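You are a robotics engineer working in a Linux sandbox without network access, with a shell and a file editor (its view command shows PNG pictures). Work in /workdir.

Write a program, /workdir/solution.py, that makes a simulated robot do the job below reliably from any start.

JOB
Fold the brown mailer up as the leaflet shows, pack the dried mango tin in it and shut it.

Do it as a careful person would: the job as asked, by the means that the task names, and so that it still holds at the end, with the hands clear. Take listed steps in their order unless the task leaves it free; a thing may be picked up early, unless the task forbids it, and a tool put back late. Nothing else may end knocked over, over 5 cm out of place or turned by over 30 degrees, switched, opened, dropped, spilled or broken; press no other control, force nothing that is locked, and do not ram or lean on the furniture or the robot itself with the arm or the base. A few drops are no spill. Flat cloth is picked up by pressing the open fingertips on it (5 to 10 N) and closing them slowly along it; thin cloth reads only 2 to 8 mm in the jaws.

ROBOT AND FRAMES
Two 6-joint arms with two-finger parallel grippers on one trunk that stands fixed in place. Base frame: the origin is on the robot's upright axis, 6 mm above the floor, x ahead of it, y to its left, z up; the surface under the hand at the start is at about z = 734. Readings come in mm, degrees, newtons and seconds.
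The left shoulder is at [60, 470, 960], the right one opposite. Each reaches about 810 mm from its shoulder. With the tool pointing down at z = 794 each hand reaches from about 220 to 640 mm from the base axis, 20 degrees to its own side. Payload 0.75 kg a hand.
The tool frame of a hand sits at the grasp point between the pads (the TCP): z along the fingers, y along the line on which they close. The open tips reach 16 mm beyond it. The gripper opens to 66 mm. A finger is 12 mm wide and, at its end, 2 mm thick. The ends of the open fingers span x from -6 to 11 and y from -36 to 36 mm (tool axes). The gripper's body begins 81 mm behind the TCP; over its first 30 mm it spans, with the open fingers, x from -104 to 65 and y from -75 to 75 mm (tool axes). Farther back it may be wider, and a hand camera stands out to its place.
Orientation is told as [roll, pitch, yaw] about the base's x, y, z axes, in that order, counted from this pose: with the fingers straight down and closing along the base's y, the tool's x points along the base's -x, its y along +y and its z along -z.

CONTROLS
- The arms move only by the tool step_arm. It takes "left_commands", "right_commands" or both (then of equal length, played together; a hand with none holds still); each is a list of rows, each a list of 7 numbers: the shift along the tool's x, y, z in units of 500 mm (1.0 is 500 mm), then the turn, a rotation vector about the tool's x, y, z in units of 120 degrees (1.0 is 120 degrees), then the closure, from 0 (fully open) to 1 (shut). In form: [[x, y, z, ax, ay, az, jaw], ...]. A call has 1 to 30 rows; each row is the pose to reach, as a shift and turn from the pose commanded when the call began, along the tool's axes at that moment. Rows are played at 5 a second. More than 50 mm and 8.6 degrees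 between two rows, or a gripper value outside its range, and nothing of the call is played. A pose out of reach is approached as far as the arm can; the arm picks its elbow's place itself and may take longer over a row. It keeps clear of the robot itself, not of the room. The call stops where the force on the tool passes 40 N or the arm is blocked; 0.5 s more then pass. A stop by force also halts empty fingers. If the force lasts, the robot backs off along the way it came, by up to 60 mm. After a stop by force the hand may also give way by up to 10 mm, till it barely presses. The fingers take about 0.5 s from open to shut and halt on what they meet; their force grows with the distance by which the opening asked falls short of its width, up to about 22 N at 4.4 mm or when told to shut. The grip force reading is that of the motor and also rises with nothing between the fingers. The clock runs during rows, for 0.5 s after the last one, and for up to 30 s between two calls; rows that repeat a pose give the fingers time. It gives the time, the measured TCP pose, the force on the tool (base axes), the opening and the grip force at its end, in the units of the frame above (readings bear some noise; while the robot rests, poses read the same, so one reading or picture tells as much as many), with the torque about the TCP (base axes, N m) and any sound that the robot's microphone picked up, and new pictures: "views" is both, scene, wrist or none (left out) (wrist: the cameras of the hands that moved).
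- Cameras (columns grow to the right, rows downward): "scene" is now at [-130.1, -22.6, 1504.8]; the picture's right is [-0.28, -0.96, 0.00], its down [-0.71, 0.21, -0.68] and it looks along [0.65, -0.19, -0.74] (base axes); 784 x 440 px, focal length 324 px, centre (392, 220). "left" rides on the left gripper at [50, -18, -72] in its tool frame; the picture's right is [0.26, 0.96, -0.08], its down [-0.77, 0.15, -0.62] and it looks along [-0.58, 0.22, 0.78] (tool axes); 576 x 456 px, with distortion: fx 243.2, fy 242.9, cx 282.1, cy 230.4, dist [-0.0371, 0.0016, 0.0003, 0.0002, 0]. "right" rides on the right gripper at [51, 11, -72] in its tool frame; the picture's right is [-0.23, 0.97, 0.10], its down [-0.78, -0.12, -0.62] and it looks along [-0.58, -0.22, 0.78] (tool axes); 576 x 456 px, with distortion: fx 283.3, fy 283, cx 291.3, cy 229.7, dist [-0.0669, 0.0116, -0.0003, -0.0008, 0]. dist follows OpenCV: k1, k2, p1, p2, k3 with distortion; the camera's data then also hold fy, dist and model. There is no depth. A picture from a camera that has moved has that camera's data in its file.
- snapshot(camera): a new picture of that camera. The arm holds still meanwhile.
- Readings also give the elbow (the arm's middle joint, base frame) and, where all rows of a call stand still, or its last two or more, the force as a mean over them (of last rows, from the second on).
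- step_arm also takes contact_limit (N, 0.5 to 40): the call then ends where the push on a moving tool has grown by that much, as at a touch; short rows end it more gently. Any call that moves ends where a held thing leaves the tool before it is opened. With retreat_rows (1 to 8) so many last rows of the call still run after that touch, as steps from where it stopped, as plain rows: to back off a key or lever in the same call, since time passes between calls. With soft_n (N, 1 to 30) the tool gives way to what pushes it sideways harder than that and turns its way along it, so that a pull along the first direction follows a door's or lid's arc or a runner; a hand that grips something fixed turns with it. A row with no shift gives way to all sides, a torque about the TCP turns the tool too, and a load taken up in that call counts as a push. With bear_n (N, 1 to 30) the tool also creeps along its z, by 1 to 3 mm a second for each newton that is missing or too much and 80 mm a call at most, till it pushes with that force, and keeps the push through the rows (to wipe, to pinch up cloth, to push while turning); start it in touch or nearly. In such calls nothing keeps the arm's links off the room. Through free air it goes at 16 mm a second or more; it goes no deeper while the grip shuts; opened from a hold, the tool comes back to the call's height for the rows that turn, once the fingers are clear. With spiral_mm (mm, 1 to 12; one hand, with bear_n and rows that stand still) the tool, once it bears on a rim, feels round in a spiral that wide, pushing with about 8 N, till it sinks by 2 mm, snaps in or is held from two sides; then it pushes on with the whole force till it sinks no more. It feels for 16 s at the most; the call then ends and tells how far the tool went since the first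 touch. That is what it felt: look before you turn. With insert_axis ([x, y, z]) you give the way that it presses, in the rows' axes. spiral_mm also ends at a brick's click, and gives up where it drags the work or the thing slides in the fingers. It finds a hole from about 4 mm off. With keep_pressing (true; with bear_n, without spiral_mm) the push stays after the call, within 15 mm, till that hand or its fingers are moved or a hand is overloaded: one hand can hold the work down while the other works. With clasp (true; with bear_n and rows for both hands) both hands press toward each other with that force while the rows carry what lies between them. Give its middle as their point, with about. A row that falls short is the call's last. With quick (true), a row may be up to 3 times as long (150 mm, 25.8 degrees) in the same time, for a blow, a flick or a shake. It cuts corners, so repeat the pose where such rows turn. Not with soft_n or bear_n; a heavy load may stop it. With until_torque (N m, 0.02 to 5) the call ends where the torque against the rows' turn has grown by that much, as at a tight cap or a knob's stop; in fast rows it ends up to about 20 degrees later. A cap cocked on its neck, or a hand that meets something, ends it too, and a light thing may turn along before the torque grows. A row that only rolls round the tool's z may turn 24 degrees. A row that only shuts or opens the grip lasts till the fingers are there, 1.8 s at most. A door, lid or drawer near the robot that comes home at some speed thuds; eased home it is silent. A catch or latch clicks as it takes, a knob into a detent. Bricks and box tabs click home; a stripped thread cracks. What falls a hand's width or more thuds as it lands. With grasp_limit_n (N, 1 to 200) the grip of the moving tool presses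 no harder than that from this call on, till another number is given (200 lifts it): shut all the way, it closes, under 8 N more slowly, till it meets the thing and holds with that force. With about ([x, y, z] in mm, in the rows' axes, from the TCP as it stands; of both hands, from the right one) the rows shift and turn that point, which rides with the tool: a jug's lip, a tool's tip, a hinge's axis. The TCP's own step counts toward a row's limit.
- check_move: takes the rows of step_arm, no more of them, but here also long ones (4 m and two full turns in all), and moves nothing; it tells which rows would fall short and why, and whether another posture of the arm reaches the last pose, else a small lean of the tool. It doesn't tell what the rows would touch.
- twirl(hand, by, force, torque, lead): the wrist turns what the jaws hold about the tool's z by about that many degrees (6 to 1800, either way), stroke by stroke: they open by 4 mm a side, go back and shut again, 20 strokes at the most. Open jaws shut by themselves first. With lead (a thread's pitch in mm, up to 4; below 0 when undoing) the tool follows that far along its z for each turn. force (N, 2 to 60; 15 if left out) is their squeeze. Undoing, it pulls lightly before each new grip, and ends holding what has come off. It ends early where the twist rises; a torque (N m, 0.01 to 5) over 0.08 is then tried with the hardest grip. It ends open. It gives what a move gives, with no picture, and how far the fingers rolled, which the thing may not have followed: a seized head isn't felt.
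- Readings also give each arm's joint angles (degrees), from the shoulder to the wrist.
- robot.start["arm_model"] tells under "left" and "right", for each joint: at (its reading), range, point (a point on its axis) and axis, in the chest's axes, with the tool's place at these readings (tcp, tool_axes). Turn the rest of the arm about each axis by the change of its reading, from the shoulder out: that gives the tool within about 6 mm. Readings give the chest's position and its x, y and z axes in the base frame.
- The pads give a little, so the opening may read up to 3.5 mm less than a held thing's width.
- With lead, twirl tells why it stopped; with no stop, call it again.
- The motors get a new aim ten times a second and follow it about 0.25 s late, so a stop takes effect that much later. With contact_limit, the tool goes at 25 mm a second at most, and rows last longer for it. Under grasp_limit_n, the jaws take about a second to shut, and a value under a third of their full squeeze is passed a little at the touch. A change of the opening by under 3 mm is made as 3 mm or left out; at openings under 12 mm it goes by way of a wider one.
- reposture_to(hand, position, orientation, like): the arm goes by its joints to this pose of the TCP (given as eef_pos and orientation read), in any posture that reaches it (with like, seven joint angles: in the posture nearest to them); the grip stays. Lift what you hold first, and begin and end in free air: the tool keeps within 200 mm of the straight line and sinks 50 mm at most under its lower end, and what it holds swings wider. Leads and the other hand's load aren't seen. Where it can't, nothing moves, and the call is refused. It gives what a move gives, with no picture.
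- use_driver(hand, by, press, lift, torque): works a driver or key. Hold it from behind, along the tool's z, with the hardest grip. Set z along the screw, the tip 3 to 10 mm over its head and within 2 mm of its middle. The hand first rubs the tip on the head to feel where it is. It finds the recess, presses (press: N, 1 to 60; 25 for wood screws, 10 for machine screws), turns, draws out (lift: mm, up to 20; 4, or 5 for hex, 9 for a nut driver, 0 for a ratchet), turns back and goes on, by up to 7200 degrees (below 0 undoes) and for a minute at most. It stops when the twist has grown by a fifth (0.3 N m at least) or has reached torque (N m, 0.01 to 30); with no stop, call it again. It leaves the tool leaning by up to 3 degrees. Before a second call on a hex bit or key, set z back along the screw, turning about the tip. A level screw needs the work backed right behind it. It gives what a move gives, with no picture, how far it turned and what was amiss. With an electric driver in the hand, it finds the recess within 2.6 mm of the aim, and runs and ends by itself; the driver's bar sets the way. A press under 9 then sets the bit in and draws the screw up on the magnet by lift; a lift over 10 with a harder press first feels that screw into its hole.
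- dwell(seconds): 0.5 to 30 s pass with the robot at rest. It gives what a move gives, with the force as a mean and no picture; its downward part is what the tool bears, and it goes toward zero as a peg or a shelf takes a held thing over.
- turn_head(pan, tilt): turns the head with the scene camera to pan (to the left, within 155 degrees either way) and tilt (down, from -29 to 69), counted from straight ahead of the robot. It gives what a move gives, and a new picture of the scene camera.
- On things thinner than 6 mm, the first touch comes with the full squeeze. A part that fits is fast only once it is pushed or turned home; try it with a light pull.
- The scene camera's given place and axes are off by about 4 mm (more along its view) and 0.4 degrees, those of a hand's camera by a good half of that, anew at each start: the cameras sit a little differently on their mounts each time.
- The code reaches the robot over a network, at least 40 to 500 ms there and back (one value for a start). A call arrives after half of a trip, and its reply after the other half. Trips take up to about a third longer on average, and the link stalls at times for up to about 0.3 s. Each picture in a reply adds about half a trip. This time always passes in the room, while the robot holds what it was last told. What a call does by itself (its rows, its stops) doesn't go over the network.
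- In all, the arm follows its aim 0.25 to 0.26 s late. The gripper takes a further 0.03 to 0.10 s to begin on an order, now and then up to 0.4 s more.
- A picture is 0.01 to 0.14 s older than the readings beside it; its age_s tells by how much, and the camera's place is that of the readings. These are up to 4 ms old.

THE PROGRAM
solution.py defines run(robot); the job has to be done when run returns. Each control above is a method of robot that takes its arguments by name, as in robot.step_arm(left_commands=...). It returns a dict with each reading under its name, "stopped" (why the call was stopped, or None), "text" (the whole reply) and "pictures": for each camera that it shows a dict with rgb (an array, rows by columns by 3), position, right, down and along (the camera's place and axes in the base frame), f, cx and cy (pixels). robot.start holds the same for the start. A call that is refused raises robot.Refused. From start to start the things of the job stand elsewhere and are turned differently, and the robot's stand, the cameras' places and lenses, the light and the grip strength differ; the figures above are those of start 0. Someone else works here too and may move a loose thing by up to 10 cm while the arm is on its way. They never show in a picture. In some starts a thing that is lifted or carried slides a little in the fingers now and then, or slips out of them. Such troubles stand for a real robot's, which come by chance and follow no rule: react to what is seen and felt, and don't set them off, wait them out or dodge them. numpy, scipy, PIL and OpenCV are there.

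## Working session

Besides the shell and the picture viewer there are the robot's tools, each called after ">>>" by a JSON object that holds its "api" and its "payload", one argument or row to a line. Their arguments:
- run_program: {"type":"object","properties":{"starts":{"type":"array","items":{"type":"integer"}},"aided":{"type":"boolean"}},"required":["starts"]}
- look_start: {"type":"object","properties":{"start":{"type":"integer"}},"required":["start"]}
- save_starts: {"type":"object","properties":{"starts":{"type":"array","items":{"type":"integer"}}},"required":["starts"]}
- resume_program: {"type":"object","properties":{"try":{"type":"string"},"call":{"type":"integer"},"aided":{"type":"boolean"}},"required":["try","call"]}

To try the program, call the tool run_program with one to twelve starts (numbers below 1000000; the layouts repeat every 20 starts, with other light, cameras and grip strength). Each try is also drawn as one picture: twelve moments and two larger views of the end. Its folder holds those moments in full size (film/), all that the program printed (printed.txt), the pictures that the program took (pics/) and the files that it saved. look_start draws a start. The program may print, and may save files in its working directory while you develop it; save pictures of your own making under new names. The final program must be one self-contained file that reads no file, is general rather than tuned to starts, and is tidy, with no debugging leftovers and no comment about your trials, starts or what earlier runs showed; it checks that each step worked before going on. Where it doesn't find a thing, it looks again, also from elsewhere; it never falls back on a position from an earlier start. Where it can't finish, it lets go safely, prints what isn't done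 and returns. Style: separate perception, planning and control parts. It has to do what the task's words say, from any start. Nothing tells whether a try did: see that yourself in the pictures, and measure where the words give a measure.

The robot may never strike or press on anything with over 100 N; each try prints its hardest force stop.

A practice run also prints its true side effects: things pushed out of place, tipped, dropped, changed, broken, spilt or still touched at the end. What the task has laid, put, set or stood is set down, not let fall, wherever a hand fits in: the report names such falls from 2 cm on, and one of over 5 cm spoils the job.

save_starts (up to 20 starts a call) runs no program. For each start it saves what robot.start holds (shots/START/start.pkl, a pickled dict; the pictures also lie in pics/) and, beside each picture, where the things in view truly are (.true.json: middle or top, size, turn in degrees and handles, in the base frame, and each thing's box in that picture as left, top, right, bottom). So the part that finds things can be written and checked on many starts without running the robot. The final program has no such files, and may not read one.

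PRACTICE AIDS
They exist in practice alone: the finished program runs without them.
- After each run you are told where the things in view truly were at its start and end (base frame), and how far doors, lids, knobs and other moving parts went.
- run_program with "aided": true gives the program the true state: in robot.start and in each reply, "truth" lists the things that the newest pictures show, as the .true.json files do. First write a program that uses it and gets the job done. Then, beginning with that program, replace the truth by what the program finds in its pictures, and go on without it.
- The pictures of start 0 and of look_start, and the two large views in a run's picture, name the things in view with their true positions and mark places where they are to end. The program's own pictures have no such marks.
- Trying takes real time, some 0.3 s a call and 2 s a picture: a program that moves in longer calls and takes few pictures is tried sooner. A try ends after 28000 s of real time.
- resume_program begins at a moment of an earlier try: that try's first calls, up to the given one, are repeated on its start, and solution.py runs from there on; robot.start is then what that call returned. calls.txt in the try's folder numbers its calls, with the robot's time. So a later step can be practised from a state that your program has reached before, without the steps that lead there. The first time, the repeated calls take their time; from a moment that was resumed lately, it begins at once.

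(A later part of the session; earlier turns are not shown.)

```bash
cd /workdir && cat src/55_choose.py src/60_control.py src/47_eyes.py
```

```text
# ======================================================================================
# Planning: choosing among poses and places.  A cost of 0 is roomy; one of 100 is tight.
# ======================================================================================
BLANK_MIDDLE = np.array([0, 55., 0])


def lack(distance, margin):
    return np.maximum(margin - distance, 0) ** 2


def thinned(points, spacing=10):
    return points[np.unique(np.round(points / spacing), axis=0, return_index=True)[1]]


def body(hand, pose):
    return hand_points(hand, round(pose.gap)) @ pose.R.T + pose.p


def strain(hand, p, R):
    """The cost of nearing the joints' limits, a straight wrist or a straight arm."""
    q, spare = solve_joints(hand, p, R)
    room = np.minimum(q - JOINT_LOW, JOINT_HIGH - q)
    return lack(room * [1, 3, 1, .5, 1, 1], 15).sum(-1) + lack(abs(q[..., 4]), 18) + lack(spare, 15)


def crowding(hand, pose, points, margin, fingers=True):
    """The cost of a hand's nearing these points."""
    points = (points - pose.p) @ pose.R
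    points = points[(abs(points - [-20, 0, -125]) < np.add([88, 76, 125], margin)).all(1)]
    boxes = hand_boxes(hand, round(pose.gap))[0 if fingers else 8:]
    return lack(box_distance(points, boxes).min(), margin) if len(points) else 0.


def slid(mailer, shift, yaw):
    """The mailer shifted, and turned about the middle of its blank."""
    turned = mailer.placed(0, 0, mailer.yaw + yaw)
    return mailer.placed(*(mailer.world(BLANK_MIDDLE) + shift - turned.world(BLANK_MIDDLE))[:2], turned.yaw)


class Planner:
    def __init__(self, belief):
        self.belief = belief

    def tin_points(self, place=None):
        place = self.belief.tin if place is None else place
        if place is None:
            return np.zeros((0, 3))
        return on_table(place, self.belief.x[2], grid(np.linspace(-.5, .5, 7), [-.5, 0, .5], [0, .5, 1]) * TIN)

    def room(self, hand, pose):
        """The cost of a hand's nearing the table, the robot's deck or the leaflet."""
        points, height, site = body(hand, pose), self.belief.x[2], self.belief.site
        cost = lack(points[32:, 2].min() - height, 12) + lack(box_distance(points, DECK).min(), 20)
        return cost + (lack(site.from_leaflet(points, height).min(), 25) if site else 0)

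    def effort(self, hand, poses):
        return max(strain(hand, pose.p, pose.R) + self.room(hand, pose) for pose in poses)

    def footing(self, mailer):
        """The cost of the mailer's nearing the leaflet or the table's edge."""
        site, rim = self.belief.site, mailer.locate(EDGE_PANEL[::4], EDGE_POINT[::4])
        inland = site.inland(rim)
        return (lack(site.from_leaflet(rim, mailer.origin[2]).min(), 20) + lack(inland, 20).mean() / 20
                + lack(inland[EDGE_PANEL[::4] == 0].min(), 20) / 10)

    def route(self, hand, start, goal, obstacles):
        """Poses between which the arm can swing by its joints from start to goal."""
        lifts = [Z * up + Y * SIDE[hand] * out for up, out in ((0, 0), (45, 0), (20, 70), (100, 20), (160, 100))]
        stops = [shifted(pose, lift) for pose in (start, goal) for lift in lifts]

        @lru_cache(maxsize=None)
        def leg(first, second):
            a, b, total = stops[first], stops[second], 0
            (qa, _), (qb, _) = solve_joints(hand, a.p, a.R), solve_joints(hand, b.p, b.R)
            for share in np.linspace(0, 1, int(norm(b.p - a.p) / 15 + norm(qb - qa) / 15) + 2)[1:-1]:
                chain = Chain(hand, qa + (qb - qa) * share)
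                pose = Pose(chain.tip, chain.R, a.gap + (b.gap - a.gap) * share)
                total += (self.room(hand, pose) + crowding(hand, pose, obstacles, 20) + 1
                          + lack(body(hand, pose)[:, 2].min() - self.belief.x[2], 12))
            return total + strain(hand, b.p, b.R) / 10 * (first != second)

        last = len(lifts)
        way = min(([0, i, last + k, last] for i, k in product(range(last), repeat=2)),
                  key=lambda way: sum(map(leg, way, way[1:])) + 3 * len(set(way)))
        return [stops[k] for k in dict.fromkeys(way)][1:]

    def holder(self, hand, spots, states, other_poses):
        """How to press on one of these spots, clear of the other hand and of the card as it moves."""
        mailer = states[0]
        other = thinned(np.vstack([body(OTHER[hand], in_world(pose, mailer)) for pose in other_poses]))
        card = thinned(np.vstack([state.surface() for state in states] + [self.tin_points()]))
        card = card[card[:, 2] > mailer.origin[2] + 10]

        def cost(pose):
            pose = in_world(pose, mailer)
            return (self.effort(hand, [pose, shifted(pose, HOVER * Z)]) + crowding(hand, pose, other, 30) / 4
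                    + crowding(hand, pose, card, 16) / 2)

        options = [Pose(np.r_[spot, CARD + 1], attitude(hand, -mailer.yaw, lean, back), 0, -HOLD * Z)
                   for spot, lean, back in product(spots, (40, 30, 20, 10, 0), (0, 15))]
        return min(options, key=cost)

    def drag(self, goal):
        """The next stroke that slides the flat blank toward goal: a spot for each hand, and the blank's states."""
        mailer = self.belief.mailer
        shift, yaw = goal.world(BLANK_MIDDLE) - mailer.world(BLANK_MIDDLE), wrap(goal.yaw - mailer.yaw)
        spots = np.vstack([grid([-55, 0, 55], [-30, 30, 83, 135, 195], [CARD + 1]),
                           grid([-117, 117], [-30, 30], [CARD + 1]), grid([-55, 55], [-84], [CARD + 1])])
        apart, options = norm(spots[:, None] - spots, axis=-1), []
        for share, angle in product((1, .5, 0), {np.clip(yaw, -most, most) for most in (110, 80, 50, 25, 0)}):
            states = [slid(mailer, shift * share * t, angle * t) for t in np.linspace(0, 1, 13)]
            cost = max(map(self.footing, states[1:])) - share * norm(shift) - 2 * abs(angle)
            single = {hand: np.array([self.effort(hand, [drag_pose(hand, state, spot) for state in states[::6]])
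                                      + sum(lack(self.belief.site.inland(state.world(spot)), 30) for state in states[::6])
                                      for spot in spots]) for hand in HANDS}
            y = np.array([state.world(spots)[:, 1] for state in states])
            pairs = (single['left'][:, None] + single['right'] + lack((y[:, :, None] - y[:, None]).min(0), 80)
                     + lack(apart, 170) / 50 + abs(apart - 200) / 50)
            left, right = np.unravel_index(pairs.argmin(), pairs.shape)
            options.append((cost + pairs.min(), {'left': spots[left], 'right': spots[right]}, states))
            for hand in HANDS if angle == 0 else ():
                alone = single[hand] + norm(spots - BLANK_MIDDLE, axis=1) / 20
                options.append((cost + alone.min() + 30, {hand: spots[alone.argmin()]}, states))
        return min((option for option in options if norm(option[2][-1].state - mailer.state) > 1),
                   key=lambda option: option[0])[1:]

    def station(self, mailer, yaws, middle, trials):
        """Where the mailer should lie, near one of these yaws, for the hands to take the trial poses."""
        def cost(x, y, yaw):
            state = centred(x, y, yaw)
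            return (self.footing(state) + abs(wrap(yaw - mailer.yaw)) / 3
                    + norm([(x - 370) / 25, y / 15, wrap(yaw, 90) / 4]) ** 2
                    + sum(self.effort(hand, [shifted(in_world(pose, state), dx * X) for dx in (-12, 12)])
                          + lack(self.belief.site.inland(state.world(pose.p)), 30) for hand, pose in trials(state)))

        def centred(x, y, yaw):
            return mailer.placed(*(np.array([x, y]) - mailer.placed(0, 0, yaw).world(middle)[:2]), yaw)

        places = grid(np.arange(270, 460, 20), np.arange(-75, 76, 25), np.add.outer(yaws, [-16, -8, 0, 8, 16]).ravel())
        return centred(*min(places, key=lambda place: cost(*place)))

    def tin_grips(self, places):
        """The ways of holding the tin at each of these places in turn, cheapest first: cost, hand, poses."""
        options = []
        for hand, flip, lean in product(HANDS, (0, 180), (-20, 0, 10, 20, 30)):
            poses = [tin_grip(hand, place + flip * Z, self.belief.x[2], lean) for place in places]
            rolls = [solve_joints(hand, pose.p, pose.R)[0][5] for pose in poses]
            cost = self.effort(hand, poses + [shifted(pose, 70 * Z) for pose in poses])
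            options.append((cost + abs(lean) / 5 + np.abs(rolls).max() / 30 + lack(-np.ptp(rolls), -150), hand, flip, lean))
        return min(options)

    def parking(self, states, trials, box):
        """A place for the tin, out of the way of this work and fit to take it into the box; None if it is there."""
        site, tin, height = self.belief.site, self.belief.tin, self.belief.x[2]
        busy = [slid(a, (b.world(BLANK_MIDDLE) - a.world(BLANK_MIDDLE)) * t, wrap(b.yaw - a.yaw) * r).surface()
                for a, b in zip(states, states[1:]) for t, r in grid(np.linspace(0, 1, 4), np.linspace(0, 1, 7))]
        busy = thinned(np.vstack(busy + [body(hand, pose) for hand, pose in trials]), 25)
        busy = busy[busy[:, 2] < height + 70]

        def cost(place):
            corners = tin_corners(place, height)
            near = box_distance((busy - np.r_[place[:2], height]) @ about(Z, place[2]), TIN_BOX).min()
            return (lack(near, 40) / 4 + lack(site.inland(corners).min(), 45) / 4
                    + lack(site.from_leaflet(corners, height).min(), 30))

        def handling(place):
            return min(self.tin_grips([place, box + flip * Z])[0] for flip in (0, 180))

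        if cost(tin) - lack(site.inland(tin_corners(tin, height)).min(), 45) / 4 + handling(tin) < 60:
            return None
        places = grid(np.arange(230, 620, 25), np.arange(-500, 501, 25), tin[2] + np.arange(-90, 90, 22.5))
        places = places[(site.inland(places) > 40) & (norm((places - box)[:, :2], axis=1) > 220)]
        costs = np.array([cost(place) + norm((place - tin) / [25, 25, 15]) for place in places])
        return places[min(np.argsort(costs)[:40], key=lambda k: costs[k] + handling(places[k])
                          + self.tin_grips([tin, places[k]])[0])]


def drag_pose(hand, mailer, spot):
    return Pose(mailer.world(spot), attitude(hand, lean=35), 0, -12 * Z)


def crosswise_trials(mailer):
    back = 'left' if mailer.axes[1, 1] > 0 else 'right'
    return [(back, spatula(back, Y, np.array([0, v, 2]))) for v in (278, 20)] + [
        (OTHER[back], spatula(OTHER[back], -Y, np.array([0, v, 2]))) for v in (-122, -20)] + [
        (OTHER[back], Pose(np.array([0, 160, 4]), attitude(OTHER[back], -mailer.yaw, 40)))]


def lengthwise_trials(mailer):
    return [(hand, spatula(hand, -SIDE[hand] * X, np.array([-SIDE[hand] * u, v, z]), gap, lean=lean, back=back))
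            for hand in HANDS for u, v, z, gap, lean, back in (
                (214, 0, 2, OPEN, 54, 0), (125, -70, 15, 0, 45, 0), (55, 40, 15, 0, 50, 0), (90, -15, 20, 0, 0, 15))]


def drag_paths(spots, states):
    """Each hand presses on its spot, pulls along against the table's friction and keeps the blank taut."""
    paths, middle = {}, np.mean(list(spots.values()), 0)
    for hand, spot in spots.items():
        paths[hand] = [drag_pose(hand, b, spot)._replace(
            push=4 * unit(b.world(spot) - a.world(spot)) + b.axes @ unit(spot - middle) * 1.5 - 12 * Z)
            for a, b in zip(states, states[1:])]
    return paths


# ======================================================================================
# Control
# ======================================================================================
JOINT_STIFFNESS = np.array([60, 275, 275, 78, 110, 10.4]) * 1000 * RAD
JOINT_SAG = np.array([0, -.38, .15, .15, -.2, 0])
JOINT_FRICTION = np.array([.08, .85, .33, .2, .2, .2])
ROWS_PER_CALL = 30


def tool_axes(orientation):
    return Rotation.from_euler('xyz', orientation, degrees=True).as_matrix() * [-1, 1, -1]


def read_joints(reply, hand):
    return np.delete(np.array(reply[hand + '_joint angles'], float), 2)


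def blend(a, b, share):
    return Pose(a.p + (b.p - a.p) * share, turn(turn_between(a.R, b.R) * share) @ a.R,
                a.gap + (b.gap - a.gap) * share, a.push + (b.push - a.push) * share)


class Drive:
    """Turns the wanted joint angles of one soft arm into the rows that bring it there."""

    def __init__(self, hand, reply):
        self.hand, self.gap = hand, float(reply[hand + '_width'])
        self.anchor(reply)

    def anchor(self, reply):
        self.q, self.push = read_joints(reply, self.hand), np.zeros(3)
        self.sense = self.load = np.zeros(6)
        self.sent = np.array(reply[self.hand + '_eef_pos'], float), tool_axes(reply[self.hand + '_orientation'])

    def realign(self, reply):
        """In free air the arm rests where it is wanted; if not, the robot holds another aim than the one sent."""
        q = read_joints(reply, self.hand)
        wanted, found = Chain(self.hand, self.q), Chain(self.hand, q)
        astray = norm(found.tip - wanted.tip) > 9 or norm(turn_between(wanted.R, found.R)) > 2.5
        if astray:
            aim = Chain(self.hand, q + JOINT_SAG + JOINT_FRICTION * self.sense)
            self.q, self.sent = q, (aim.tcp, aim.R)
        return astray

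    def rows(self, steps):
        """Each joint is told to go farther by its sag, its friction and its share of the push."""
        (p, R), rows = self.sent, []
        for q, self.gap, self.push in steps:
            load = Chain(self.hand, q).levers @ self.push / JOINT_STIFFNESS
            self.sense = np.clip(self.sense + (q + load - self.q - self.load) / .06, -1, 1)
            self.q, self.load = q, load
            aim = Chain(self.hand, q + JOINT_SAG + JOINT_FRICTION * self.sense + load)
            self.sent = aim.tcp, aim.R
            rows.append(np.r_[(aim.tcp - p) @ R / 500, turn_between(R, aim.R) @ R / 120,
                              np.clip(1 - self.gap / OPEN, 0, 1)].tolist())
        return rows


class Arms:
    """Moves the true fingertips, as the belief places them."""

    def __init__(self, robot, belief):
        self.robot, self.belief, self.reply = robot, belief, robot.start
        self.drives = {hand: Drive(hand, robot.start) for hand in HANDS}
        self.clicks = 0

    def aim(self, hand):
        drive = self.drives[hand]
        return Pose(*self.belief.true_pose(hand, drive.q), drive.gap, drive.push)

    def actual(self, hand):
        return Pose(*self.belief.true_pose(hand, read_joints(self.reply, hand)), self.reply[hand + '_width'])

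    def joints(self, hand, pose, near=None):
        """The joint readings at which the hand truly has this pose."""
        p, R = pose.p, pose.R
        for _ in range(3):
            q, spare = solve_joints(hand, p, R)
            if near is not None:
                q = min(q, flipped_wrist(q), key=lambda option: abs(option - near).sum())
            error = self.belief.arm_error(hand, q)
            p, R = pose.p - error[:3], turn(-error[3:]) @ pose.R
        if spare < 0:
            raise Setback(f'out of reach of the {hand} arm')
        return q

    def move(self, paths, stride=30, twist=7, **options):
        """Go through poses on straight lines, the hands in step; stride and twist are per row."""
        poses = {hand: self.aim(hand) for hand in paths}
        joints = {hand: self.drives[hand].q for hand in paths}
        steps = {hand: [] for hand in paths}
        for k in range(max(map(len, paths.values()))):
            legs = {hand: (poses[hand], path[min(k, len(path) - 1)]) for hand, path in paths.items()}
            count = 1 + int(max(max(norm(b.p - a.p) / stride, norm(turn_between(a.R, b.R)) / twist,
                                    norm(b.push - a.push) / 4, abs(b.gap - a.gap) / 20)
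                                for a, b in legs.values()))
            for (hand, (a, b)), i in product(legs.items(), range(count)):
                poses[hand] = pose = blend(a, b, (i + 1) / count)
                joints[hand] = self.joints(hand, pose, joints[hand])
                steps[hand].append((joints[hand], pose.gap, pose.push))
        self.play(steps, **options)

    def swing(self, routes, retries=2):
        """Go through free air by the joints; a route lists joint angles with openings."""
        steps = {hand: [] for hand in routes}
        for hand, route in routes.items():
            q, gap = self.drives[hand].q, self.drives[hand].gap
            for goal, goal_gap in route:
                links = [Chain(hand, q + (goal - q) * share) for share in np.linspace(0, 1, 9)]
                count = 1 + int(8 * max(max(norm(b.tcp - a.tcp) / 32, norm(turn_between(a.R, b.R)) / 6.5,
                                            abs(goal - q).max() / 120) for a, b in zip(links, links[1:])))
                steps[hand] += [(q + (goal - q) * share, gap + (goal_gap - gap) * share, np.zeros(3))
                                for share in np.arange(1, count + 1) / count]
                q, gap = goal, goal_gap
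        self.play(steps)
        astray = {hand: route[-1:] for hand, route in routes.items() if self.drives[hand].realign(self.reply)}
        if astray and not retries:
            raise Setback('an arm does not arrive')
        if astray:
            self.swing(astray, retries - 1)

    def bears(self, hand):
        """Whether something holds the fingertips up from where the motors would take them."""
        drive = self.drives[hand]
        return Chain(hand, read_joints(self.reply, hand)).tip[2] - Chain(hand, drive.q + drive.load).tip[2] > 2.5

    def land(self, poses):
        """Lower the fingertips till they bear on what lies at these poses, and learn their height from it."""
        depths = dict.fromkeys(poses, 4)
        while max(depths.values()) < 20:
            self.move({hand: [shifted(pose, -depths[hand] * Z)] for hand, pose in poses.items()}, stride=9)
            floating = [hand for hand in poses if not self.bears(hand)]
            if not floating:
                for hand, pose in poses.items():
                    if self.actual(hand).p[2] > pose.p[2] + 10:
                        raise Setback(f'the {hand} hand came down on something')
                for hand, height in [(hand, pose.p[2] - self.belief.x[2]) for hand, pose in poses.items()]:
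                    self.belief.touch(hand, read_joints(self.reply, hand), height)
                return
            depths.update({hand: depths[hand] + 3 for hand in floating})
        raise Setback('the fingers found nothing to bear on')

    def pictures(self):
        self.play({hand: [(drive.q, drive.gap, drive.push)] for hand, drive in self.drives.items()}, views='both')
        return self.reply

    def play(self, steps, pause=0, **options):
        """Send the steps in as few calls as may be, and carry on where a call ends early for a harmless reason."""
        length = max(map(len, steps.values())) + pause
        steps = {hand: rows + rows[-1:] * (length - len(rows)) for hand, rows in steps.items()}
        first = 0
        while first < length:
            for hand, rows in steps.items():
                options[hand + '_commands'] = copy(self.drives[hand]).rows(rows[first:first + ROWS_PER_CALL])
            self.reply = self.robot.step_arm(**options)
            self.clicks += str(self.reply.get('heard')).count('click')
            reason = self.reply['stopped']
            short = re.search(r'out of reach.*?row (\d+).*?(?:short by ([\d.]+) mm|$)', self.reply['text'], re.M)
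            last = re.search(r'row (\d+)', reason) if reason else short
            played = int(last.group(1)) if last else ROWS_PER_CALL
            for hand, rows in steps.items():
                self.drives[hand].rows(rows[first:first + played])
            wanted = {hand: (drive.q, drive.gap, drive.push) for hand, drive in self.drives.items()}
            for hand in HANDS if reason else ():
                self.drives[hand].anchor(self.reply)
            first += played
            if reason and 'left the tool' in reason:
                self.play({hand: [(self.drives[hand].q * (1 - share) + q * share, gap, push * share) for share in (.25, .5, .75, 1)]
                           for hand, (q, gap, push) in wanted.items()})
            elif reason or short and float(short.group(2) or 99) > 4:
                raise Setback(f'the move was {reason or "out of reach"}')


class Eyes:
    """Keeps the belief up to date from the pictures of all three cameras."""

    def __init__(self, belief):
        self.belief = belief

    def views(self, reply):
        for hand in HANDS:
            self.belief.arrive(hand, read_joints(reply, hand))
        return [View(name, reply, self.belief) for name in ('scene',) + HANDS]

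    def survey(self, reply):
        """Find the flat blank, the table, the leaflet and the tin with nothing known before."""
        belief, views = self.belief, self.views(reply)
        x, y, yaw = find_blank(views[0], TABLE_HEIGHT)
        creases = np.zeros(N_MAILER - 4)
        belief.reset(belief.part['mailer'], np.r_[x, y, TABLE_HEIGHT, yaw, creases], np.r_[12, 10, 14, 3, creases + .3])
        for chosen in (views[:1], views):
            fit = Fit(belief, chosen, {})
            fit.refine()
            if fit.quality < .45:
                raise Setback('the flat mailer is not to be seen')
            fit.commit(belief)
        belief.site = Site(views, belief.mailer)
        belief.tin = find_tin(views, belief.x[2], belief.site.free)

    def explain(self, views, outcome, share, reach):
        """Fit the mailer on the guess that this share of the outcome came about and it slid no farther than reach."""
        belief = self.belief.twin()
        belief.loosen(reach / 2, reach / 6)
        fit = Fit(belief, views, {name: share * angle + (1 - share) * belief.x[crease(name)] for name, angle in outcome.items()})
        if reach:
            step = np.sqrt(reach * .3)
            fit.slide(np.arange(-reach, reach + 1, step), np.arange(-reach, reach + 1, 1.5 * step) / 3, step * .6)
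        fit.refine((.6, .35, .2, .1, 0, 0) if reach else (1, .6, .35, .2, .1, 0, 0))
        changes = [fit.scan(name) for name in outcome if name[0] != 'top' and fit.quality > .35]
        return fit, not any(changes)

    def track(self, reply, outcome):
        """Find the mailer again and measure the creases that were to be bent to the angles in outcome."""
        views, fits = self.views(reply), []
        for reach in (0, 30, 120):
            for share in (1, 0, .5) if outcome else (1,):
                fit, steady = self.explain(views, outcome, share, reach)
                fits.append((fit.score(fit.arrange()) + 8 * (share == 1), fit))
                if steady and fit.quality > .78:
                    break
            fit = max(fits, key=lambda entry: entry[0])[1]
            if fit.quality > .65:
                break
        if fit.quality < .5:
            raise Setback('the mailer is not where it should be')
        fit.commit(self.belief)
        return fit
```

```bash
cd /workdir && cat src/40_belief.py; ls dev; cat dev/full.py dev/mk.sh dev/steps.sh dev/last.sh
```

```text
# ======================================================================================
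# Perception: one Gaussian belief over the mailer and the errors of arms and cameras
# ======================================================================================
FIELD_NODES = grid([220, 400, 580], [-100, 80, 260, 440], [740, 920, 1100])
N_TOOL = 15 + 3 * len(FIELD_NODES) + 6


def error_basis(hand, q):
    """How the true fingertip pose differs from the read one: a known part, and a matrix for the unknowns."""
    chain = Chain(hand, q)
    by_joint = np.hstack([chain.levers * RAD, chain.axes]).T
    shift = np.eye(6)[:, :3]
    by_stand = np.hstack([np.cross(np.eye(3), chain.tip - SHOULDER[hand]) * RAD, np.eye(3)]).T
    by_length = shift @ np.stack([chain.upper[:, 2], chain.fore[:, 2], chain.R[:, 2]], 1)
    field = unit(np.exp(-(norm(chain.tip * [1, SIDE[hand], 1] - FIELD_NODES, axis=1) / 200) ** 2))
    basis = np.hstack([by_joint * [.4, .15, .15, 1.6, 1.6, 2.5], by_stand * .15, by_length * 2, shift * 3,
                       np.kron(shift, field) * 2.8, np.diag([.9, .9, .9, .3, .3, .3])])
    wrist_load = -np.cross(chain.axes[4], chain.R @ [-.059, 0, .76])[2]
    return -.45 * wrist_load * by_joint[:, 4], basis


class Belief:
    def __init__(self):
        sizes = [('mailer', N_MAILER), ('scene', 6)] + [(hand, N_TOOL) for hand in HANDS]
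        sizes += [((hand, 'mount'), 6) for hand in HANDS]
        ends = np.cumsum([size for _, size in sizes])
        self.part = {name: np.arange(end - size, end) for (name, size), end in zip(sizes, ends)}
        self.x, self.P = np.zeros(ends[-1]), np.eye(ends[-1])
        self.last_tip = {hand: np.zeros(3) for hand in HANDS}
        self.site = self.tin = None

    @property
    def mailer(self):
        return Mailer(self.x)

    def twin(self):
        other = copy(self)
        other.x, other.P = self.x.copy(), self.P.copy()
        return other

    def reset(self, index, value, spread):
        self.x[index] = value
        self.P[index, :] = self.P[:, index] = 0
        self.P[index, index] = np.square(spread)

    def expect(self, angles, spread):
        """These creases have been worked on and should now stand about so."""
        self.reset([crease(name) for name in angles], list(angles.values()), spread)

    def loosen(self, shift, yaw, bend=0):
        """The mailer may have slid by about this much, and creases that are bent may have given."""
        spreads = np.r_[shift, shift, 0, yaw, bend * np.clip(abs(self.x[4:N_MAILER]) / 10, .1, 1)]
        self.P[:N_MAILER, :N_MAILER] += np.diag(spreads ** 2)

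    def arm_error(self, hand, q):
        known, basis = error_basis(hand, q)
        return known + basis @ self.x[self.part[hand]]

    def true_pose(self, hand, q):
        chain, error = Chain(hand, q), self.arm_error(hand, q)
        return chain.tip + error[:3], turn(error[3:]) @ chain.R

    def arrive(self, hand, q):
        """The part of an arm's error that holds only nearby fades as the hand travels."""
        tip, local = Chain(hand, q).tip, self.part[hand][-6:]
        kept = .9 * np.exp(-.5 * (norm(tip - self.last_tip[hand]) / 60) ** 2)
        self.last_tip[hand] = tip
        self.x[local] *= kept
        self.P[local, :] *= kept
        self.P[:, local] *= kept
        self.P[local, local] += 1 - kept ** 2

    def camera_error(self, name, position, q):
        """The shift and turn of a camera as a known part plus a matrix times x, and the point of turning."""
        matrix = np.zeros((6, len(self.x)))
        if name == 'scene':
            matrix[:, self.part[name]] = np.diag([5, 5, 5, .45, .45, .45])
            return np.zeros(6), matrix, position
        chain = Chain(name, q)
        known, matrix[:, self.part[name]] = error_basis(name, q)
        lever = np.cross(chain.R.T, chain.tip - position).T * RAD
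        matrix[:, self.part[name, 'mount']] = np.block([[chain.R * 2.6, lever * .25], [0 * chain.R, chain.R * .25]])
        return known, matrix, chain.tip

    def absorb(self, H, information, pull):
        """Take in a measurement of H @ x, given by its information matrix and the pull of its residuals."""
        PH = self.P @ H.T
        gain = PH @ np.linalg.inv(np.eye(len(H)) + information @ H @ PH)
        self.x += gain @ pull
        self.P -= gain @ information @ PH.T
        self.P = (self.P + self.P.T) / 2

    def touch(self, hand, q, height):
        """The fingertips are known to be this high over the table."""
        self.arrive(hand, q)
        H = np.zeros((1, len(self.x)))
        H[0, 2], H[0, self.part[hand]] = -1, error_basis(hand, q)[1][2]
        miss = height - (self.true_pose(hand, q)[0][2] - self.x[2])
        self.absorb(H, np.eye(1), np.array([miss]))


def sample(image, pixels):
    pixels = np.clip(pixels, -9, 9999).astype(np.float32).reshape((-1,) + pixels.shape[-2:])
    return cv2.remap(image, pixels[..., 0], pixels[..., 1], cv2.INTER_LINEAR, borderMode=cv2.BORDER_REPLICATE)


def slopes(image, blur):
    image = cv2.GaussianBlur(image, (0, 0), blur)
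    return np.dstack([cv2.Sobel(image, -1, 1, 0), cv2.Sobel(image, -1, 0, 1)]) / 8


class View:
    """One picture, its camera as the belief corrects it, and what of the robot may be in the way."""

    def __init__(self, name, reply, belief):
        self.name, self.data = name, reply['pictures'][name]
        self.rgb = self.data['rgb'].astype(np.float32)
        self.size = np.array(self.rgb.shape[1::-1])
        self.white = np.percentile(self.rgb[::4, ::4, :2].mean(2), 97)
        self.logs = logs = np.log(self.rgb + .15 * self.white)
        self.fields = {}
        self.redness, self.lightness = logs[..., 0] - logs[..., 1], logs[..., :2].mean(2)
        joints = {hand: read_joints(reply, hand) for hand in HANDS}
        self.known, self.matrix, self.pivot = belief.camera_error(name, np.array(self.data['position']),
                                                                  joints.get(name))
        self.correct(self.known + self.matrix @ belief.x)
        self.solids = [(np.zeros(3), np.eye(3), DECK)]
        if belief.tin is not None:
            self.solids.append((np.r_[belief.tin[:2], belief.x[2]], about(Z, belief.tin[2]), TIN_BOX))
        for hand, q in joints.items():
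            boxes, chain = hand_boxes(hand, reply[hand + '_width']), Chain(hand, q)
            boxes = boxes[:8] + [[-2], [2]] if hand == name else boxes + [[-4], [4]]
            self.solids.append((*belief.true_pose(hand, q), boxes))
            if hand != name:
                self.solids.append((chain.elbow, chain.fore, np.array([[[-35, -45, -30], [35, 45, 300]]])))

    def correct(self, error):
        R = turn(error[3:])
        self.eye = self.pivot + R @ (self.data['position'] - self.pivot) + error[:3]
        self.axes = R @ np.stack([self.data[key] for key in ('right', 'down', 'along')], 1)

    def project(self, points):
        data, local = self.data, (points - self.eye) @ self.axes
        depth = np.maximum(local[..., 2], .5 * norm(local[..., :2], axis=-1) + 1e-6)
        x, y = local[..., 0] / depth, local[..., 1] / depth
        k1, k2, p1, p2, k3 = data.get('dist', np.zeros(5))
        r = x * x + y * y
        swell = 1 + r * (k1 + r * (k2 + r * k3)) + 2 * (p1 * y + p2 * x)
        return np.stack([(x * swell + p2 * r) * data['f'] + data['cx'],
                         (y * swell + p1 * r) * data.get('fy', data['f']) + data['cy']], -1)

    def inside(self, pixels):
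        return ((pixels > 3) & (pixels < self.size - 4)).all(-1)

    def sees(self, points):
        seen = self.inside(self.project(points))
        for p, R, boxes in self.solids:
            seen[seen] = ~box_hides((self.eye - p) @ R, (points[seen] - p) @ R, boxes)
        return seen

    def edge_strength(self, pixels, normals, rim, blur, contrast=1):
        """0 to 1: a fall in redness across the mailer's rim, a change in lightness across its other edges."""
        if blur not in self.fields:
            self.fields[blur] = np.dstack([slopes(self.redness, blur) / -.10, slopes(self.lightness, blur) / .15])
            self.fields[blur] *= 2.5 * np.hypot(blur, 1)
        field = sample(self.fields[blur], pixels).reshape(pixels.shape[:-1] + (4,))
        slope = np.where(rim[..., None], field[..., :2], field[..., 2:])
        across = dot(slope, normals)
        across = np.where(rim, np.maximum(across, 0), abs(across))
        return np.tanh(across / contrast) * (across ** 2 / (dot(slope, slope) + 1e-6)) ** 2 * self.inside(pixels)


class Edges:
    """The edges of the mailer that one view should show."""

    def __init__(self, view, mailer, chosen=slice(None)):
        panels = EDGE_PANEL[chosen]
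        points, faces = mailer.locate(panels, EDGE_POINT[chosen]), mailer.R[panels][:, :, 2]
        outward = apply(mailer.R[panels], EDGE_NORMAL[chosen])
        along, rays = np.cross(faces, outward), unit(points - view.eye)
        aside = unit(np.cross(along, rays))
        aside *= np.sign(dot(aside, outward))[:, None]
        points = points + faces * np.sign(dot(faces, aside))[:, None] * CARD / 2
        seen = view.sees(points) & (abs(dot(along, rays)) < .95)
        panels, points, along, aside, faces = (part[seen] for part in (panels, points, along, aside, faces))
        distance = norm(points - view.eye, axis=1)
        pixel = distance[:, None] / view.data['f']
        near, behind = mailer.cast(view.eye, unit(points + aside * .5 - view.eye))
        far, _ = mailer.cast(view.eye, unit(points + aside * (1.5 + 2 * pixel) - view.eye))
        rim = np.isinf(near) & np.isinf(far)
        step = np.isfinite(near) & (near > distance - 5) & (abs(dot(mailer.R[behind][:, :, 2], faces)) < .9)
        keep = rim | step
        self.panels, self.points, self.rim = panels[keep], points[keep], rim[keep]
        self.pixels = view.project(self.points)
        flow = view.project(self.points[:, None] + np.eye(3)) - self.pixels[:, None]
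        self.normals = unit(np.einsum('ni,nij->nj', along[keep], flow))[:, ::-1] * [1, -1]
        self.normals *= np.sign(dot(self.normals, np.einsum('ni,nij->nj', aside[keep], flow)))[:, None]
        self.gain = apply(flow, self.normals)

    def jacobian(self, view, mailer):
        """How far each edge moves across itself, in pixels, with the mailer's state and the camera's error."""
        every = np.arange(len(PANELS))
        axes, pivots = apply(mailer.R, AXES), mailer.locate(every, PIVOTS)
        axes[0] = Z
        bends = dot(np.cross(axes, self.points[:, None] - pivots), self.gain[:, None]) * MOVED_BY[self.panels]
        return (np.hstack([self.gain, bends * RAD]),
                -np.hstack([self.gain, np.cross(self.points - view.pivot, self.gain) * RAD]))

    def search(self, view, reach):
        """For each edge, where across it the picture's three best edges within reach lie, and their strength."""
        steps = np.arange(-reach.max() - 1, reach.max() + 1.1, .5 if reach.max() < 9 else 1)
        pixels = self.pixels[:, None] + steps[:, None] * self.normals[:, None]
        strength = view.edge_strength(pixels, self.normals[:, None], self.rim[:, None], 1.)
        a, b, c = strength[:, :-2], strength[:, 1:-1], strength[:, 2:]
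        places = steps[1:-1] + (steps[1] - steps[0]) * np.clip(.5 * (a - c) / np.minimum(a - 2 * b + c, -1e-9), -1, 1)
        peaks = b * ((b >= a) & (b > c) & (b > .3) & (abs(places) <= reach[:, None]))
        best = np.argsort(-peaks, 1)[:, :3]
        return np.take_along_axis(places, best, 1), np.take_along_axis(peaks, best, 1)


class Fit:
    """Brings the mailer's state and the cameras' errors into line with the pictures of one moment."""

    def __init__(self, belief, views, angles):
        self.belief, self.views = belief.twin(), views
        self.H = np.vstack([np.eye(len(belief.x))[:N_MAILER]] + [view.matrix for view in views])
        self.suppose(angles, 6)
        self.y = self.prior.copy()
        self.information, self.quality = np.zeros_like(self.spread), 0.

    def suppose(self, angles, spread):
        belief = self.belief
        belief.expect(angles, spread)
        self.prior = self.H @ belief.x + np.concatenate([np.zeros(N_MAILER)] + [view.known for view in self.views])
        self.spread = self.H @ belief.P @ self.H.T

    def arrange(self):
        for view, error in zip(self.views, self.y[N_MAILER:].reshape(-1, 6)):
            view.correct(error)
        return Mailer(self.y)

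    def slide(self, shifts, yaws, blur):
        """Move the mailer to the best of a grid of places."""
        mailer, moves = self.arrange(), grid(shifts, shifts, [0])
        scores = np.zeros((len(yaws), len(moves)))
        for view, (k, yaw) in product(self.views, enumerate(yaws)):
            edges = Edges(view, mailer.placed(*mailer.origin[:2], mailer.yaw + yaw), slice(None, None, 2))
            rim = edges.rim
            if rim.any():
                pixels = view.project(edges.points[rim] + moves[:, None])
                width = max(1., round(blur * np.median(norm(edges.gain[rim], axis=1))))
                scores[k] += (view.edge_strength(pixels, edges.normals[rim], rim[rim], width) - .15).sum(1)
        k, i = np.unravel_index(scores.argmax(), scores.shape)
        self.y[:4] += np.r_[moves[i], yaws[k]]
        return scores[k, i]

    def score(self, mailer):
        """Edges that the pictures show count for this state of the mailer, and those they lack against it."""
        total = 0.
        for view in self.views:
            edges = Edges(view, mailer)
            if len(edges.points):
                strength = edges.search(view, 1 + norm(edges.gain, axis=1))[1][:, 0]
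                total += (strength - np.where(edges.rim, .45, .3)).sum()
        return total

    def scan(self, name):
        """Move a crease to another angle if the pictures clearly prefer that; the top of a side wall has two."""
        names = [('top', name[1]), ('inner', name[1])] if name[0] in ('top', 'inner') else [name]
        mailer, angles = self.arrange(), np.arange(-40 if PANELS[PANEL[name]].parent else 0, 115, 2.)
        scores = [self.score(mailer.bent(dict.fromkeys(names, angle))) for angle in angles]
        best = angles[np.argmax(scores)]
        better = max(scores) > self.score(mailer) + 8
        if better:
            self.y[[crease(name) for name in names]] = best
            self.suppose(dict.fromkeys(names, best), 3)
            self.refine((.5, .2, 0, 0))
        return better

    def refine(self, scales=(1, .6, .35, .2, .1, 0, 0)):
        stiffness = np.linalg.inv(self.spread)
        for scale in scales:
            mailer, parts = self.arrange(), []
            for k, view in enumerate(self.views):
                edges = Edges(view, mailer)
                if len(edges.points):
                    J = np.zeros((len(edges.points), len(self.y)))
                    J[:, :N_MAILER], J[:, N_MAILER + 6 * k:N_MAILER + 6 * k + 6] = edges.jacobian(view, mailer)
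                    noise = np.hypot(.4, np.where(edges.rim, .4, 1.) * norm(edges.gain, axis=1))
                    slack = scale * np.minimum(np.sqrt(dot(J @ self.spread, J)), 16)
                    parts.append((J, noise, slack, edges.rim, *edges.search(view, 2.5 * (slack + noise) + 1)))
            if not parts:
                return
            J, noise, slack, rim, places, strength = (np.concatenate(part) for part in zip(*parts))
            step, rows = np.zeros(len(self.y)), np.arange(len(J))
            for narrowing in (1.5, 1, .7, .5, .4):
                width = 1.5 * noise + narrowing * slack
                fitness = strength / (1 + ((places - (J @ step)[:, None]) / width[:, None]) ** 2) ** 2
                pick = fitness.argmax(1)
                weight = fitness[rows, pick] * np.where(rim, .25, .1) / (noise ** 2 + (.1 * slack) ** 2)
                self.information = (J.T * weight) @ J
                step = np.linalg.solve(self.information + stiffness,
                                       (J.T * weight) @ places[rows, pick] - stiffness @ (self.y - self.prior))
            self.y += step
        found = fitness[rows, pick] > .12
        self.quality = found[rim].sum() / (rim.sum() + 5)
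        self.arrange()

    def commit(self, belief):
        pull = (self.information + np.linalg.inv(self.spread)) @ (self.y - self.prior)
        belief.x, belief.P = self.belief.x, self.belief.P
        belief.absorb(self.H, self.information, pull)


base0.py
camu.py
crop.py
ctl0.py
e_back.py
e_side.py
exp0.py
fits.pkl
full.py
harness.py
kin0.py
last.sh
lib.py
meanimg.py
mk.sh
model0.py
mont.py
outline.py
st.py
steps.sh
sub.py
survey.py
t1.py
t10.py
t11.py
t12.py
t13.py
t14.py
t15.py
t2.py
t3.py
t4.py
t5.py
t6.py
t7.py
t8.py
t9.py
tr.py
truth.py
ATTEMPTS=3
def main(j):
    if not RESUME: j.survey()
    j.complete()
    print('\nSTEP END',[s.name for s in j.undone()])
#!/bin/bash
# usage: mk.sh [run call] < experiment
cd /workdir/dev; (cat ../src/*.py truth.py harness.py; if [ -n "$1" ]; then echo "RESUME=('$1',$2)"; else echo RESUME=None; fi; cat -) > ../solution.py; python3 -c "exec(open('../solution.py').read())"
#!/bin/bash
# steps.sh k : step summary of the last k runs
for d in $(ls -d /workdir/runs/* | tail -${1:-1}); do echo "== $(basename $d)"; grep -v '^ *$' $d/printed.txt | grep -v ' look q' | grep -v 'left the tool' | grep -v '^ *! .*\(stopped\|out of reach\)' | sed 's,(the readings.*,,' | awk '/^STEP/{sub("STEP ","");printf "%s%s",nl,$0;nl="\n";next}{gsub(/ +/," ");sub(/Trying to [^:]*:/," FAIL");printf "%s",substr($0,1,150)}END{print ""}' | sed 's/ the / /g' | tail -${2:-99}; done
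#!/bin/bash
d=$(ls -d /workdir/runs/* | tail -${1:-1} | head -1); echo $d; grep -v '^ *$' $d/printed.txt | cut -c1-${2:-200}
```

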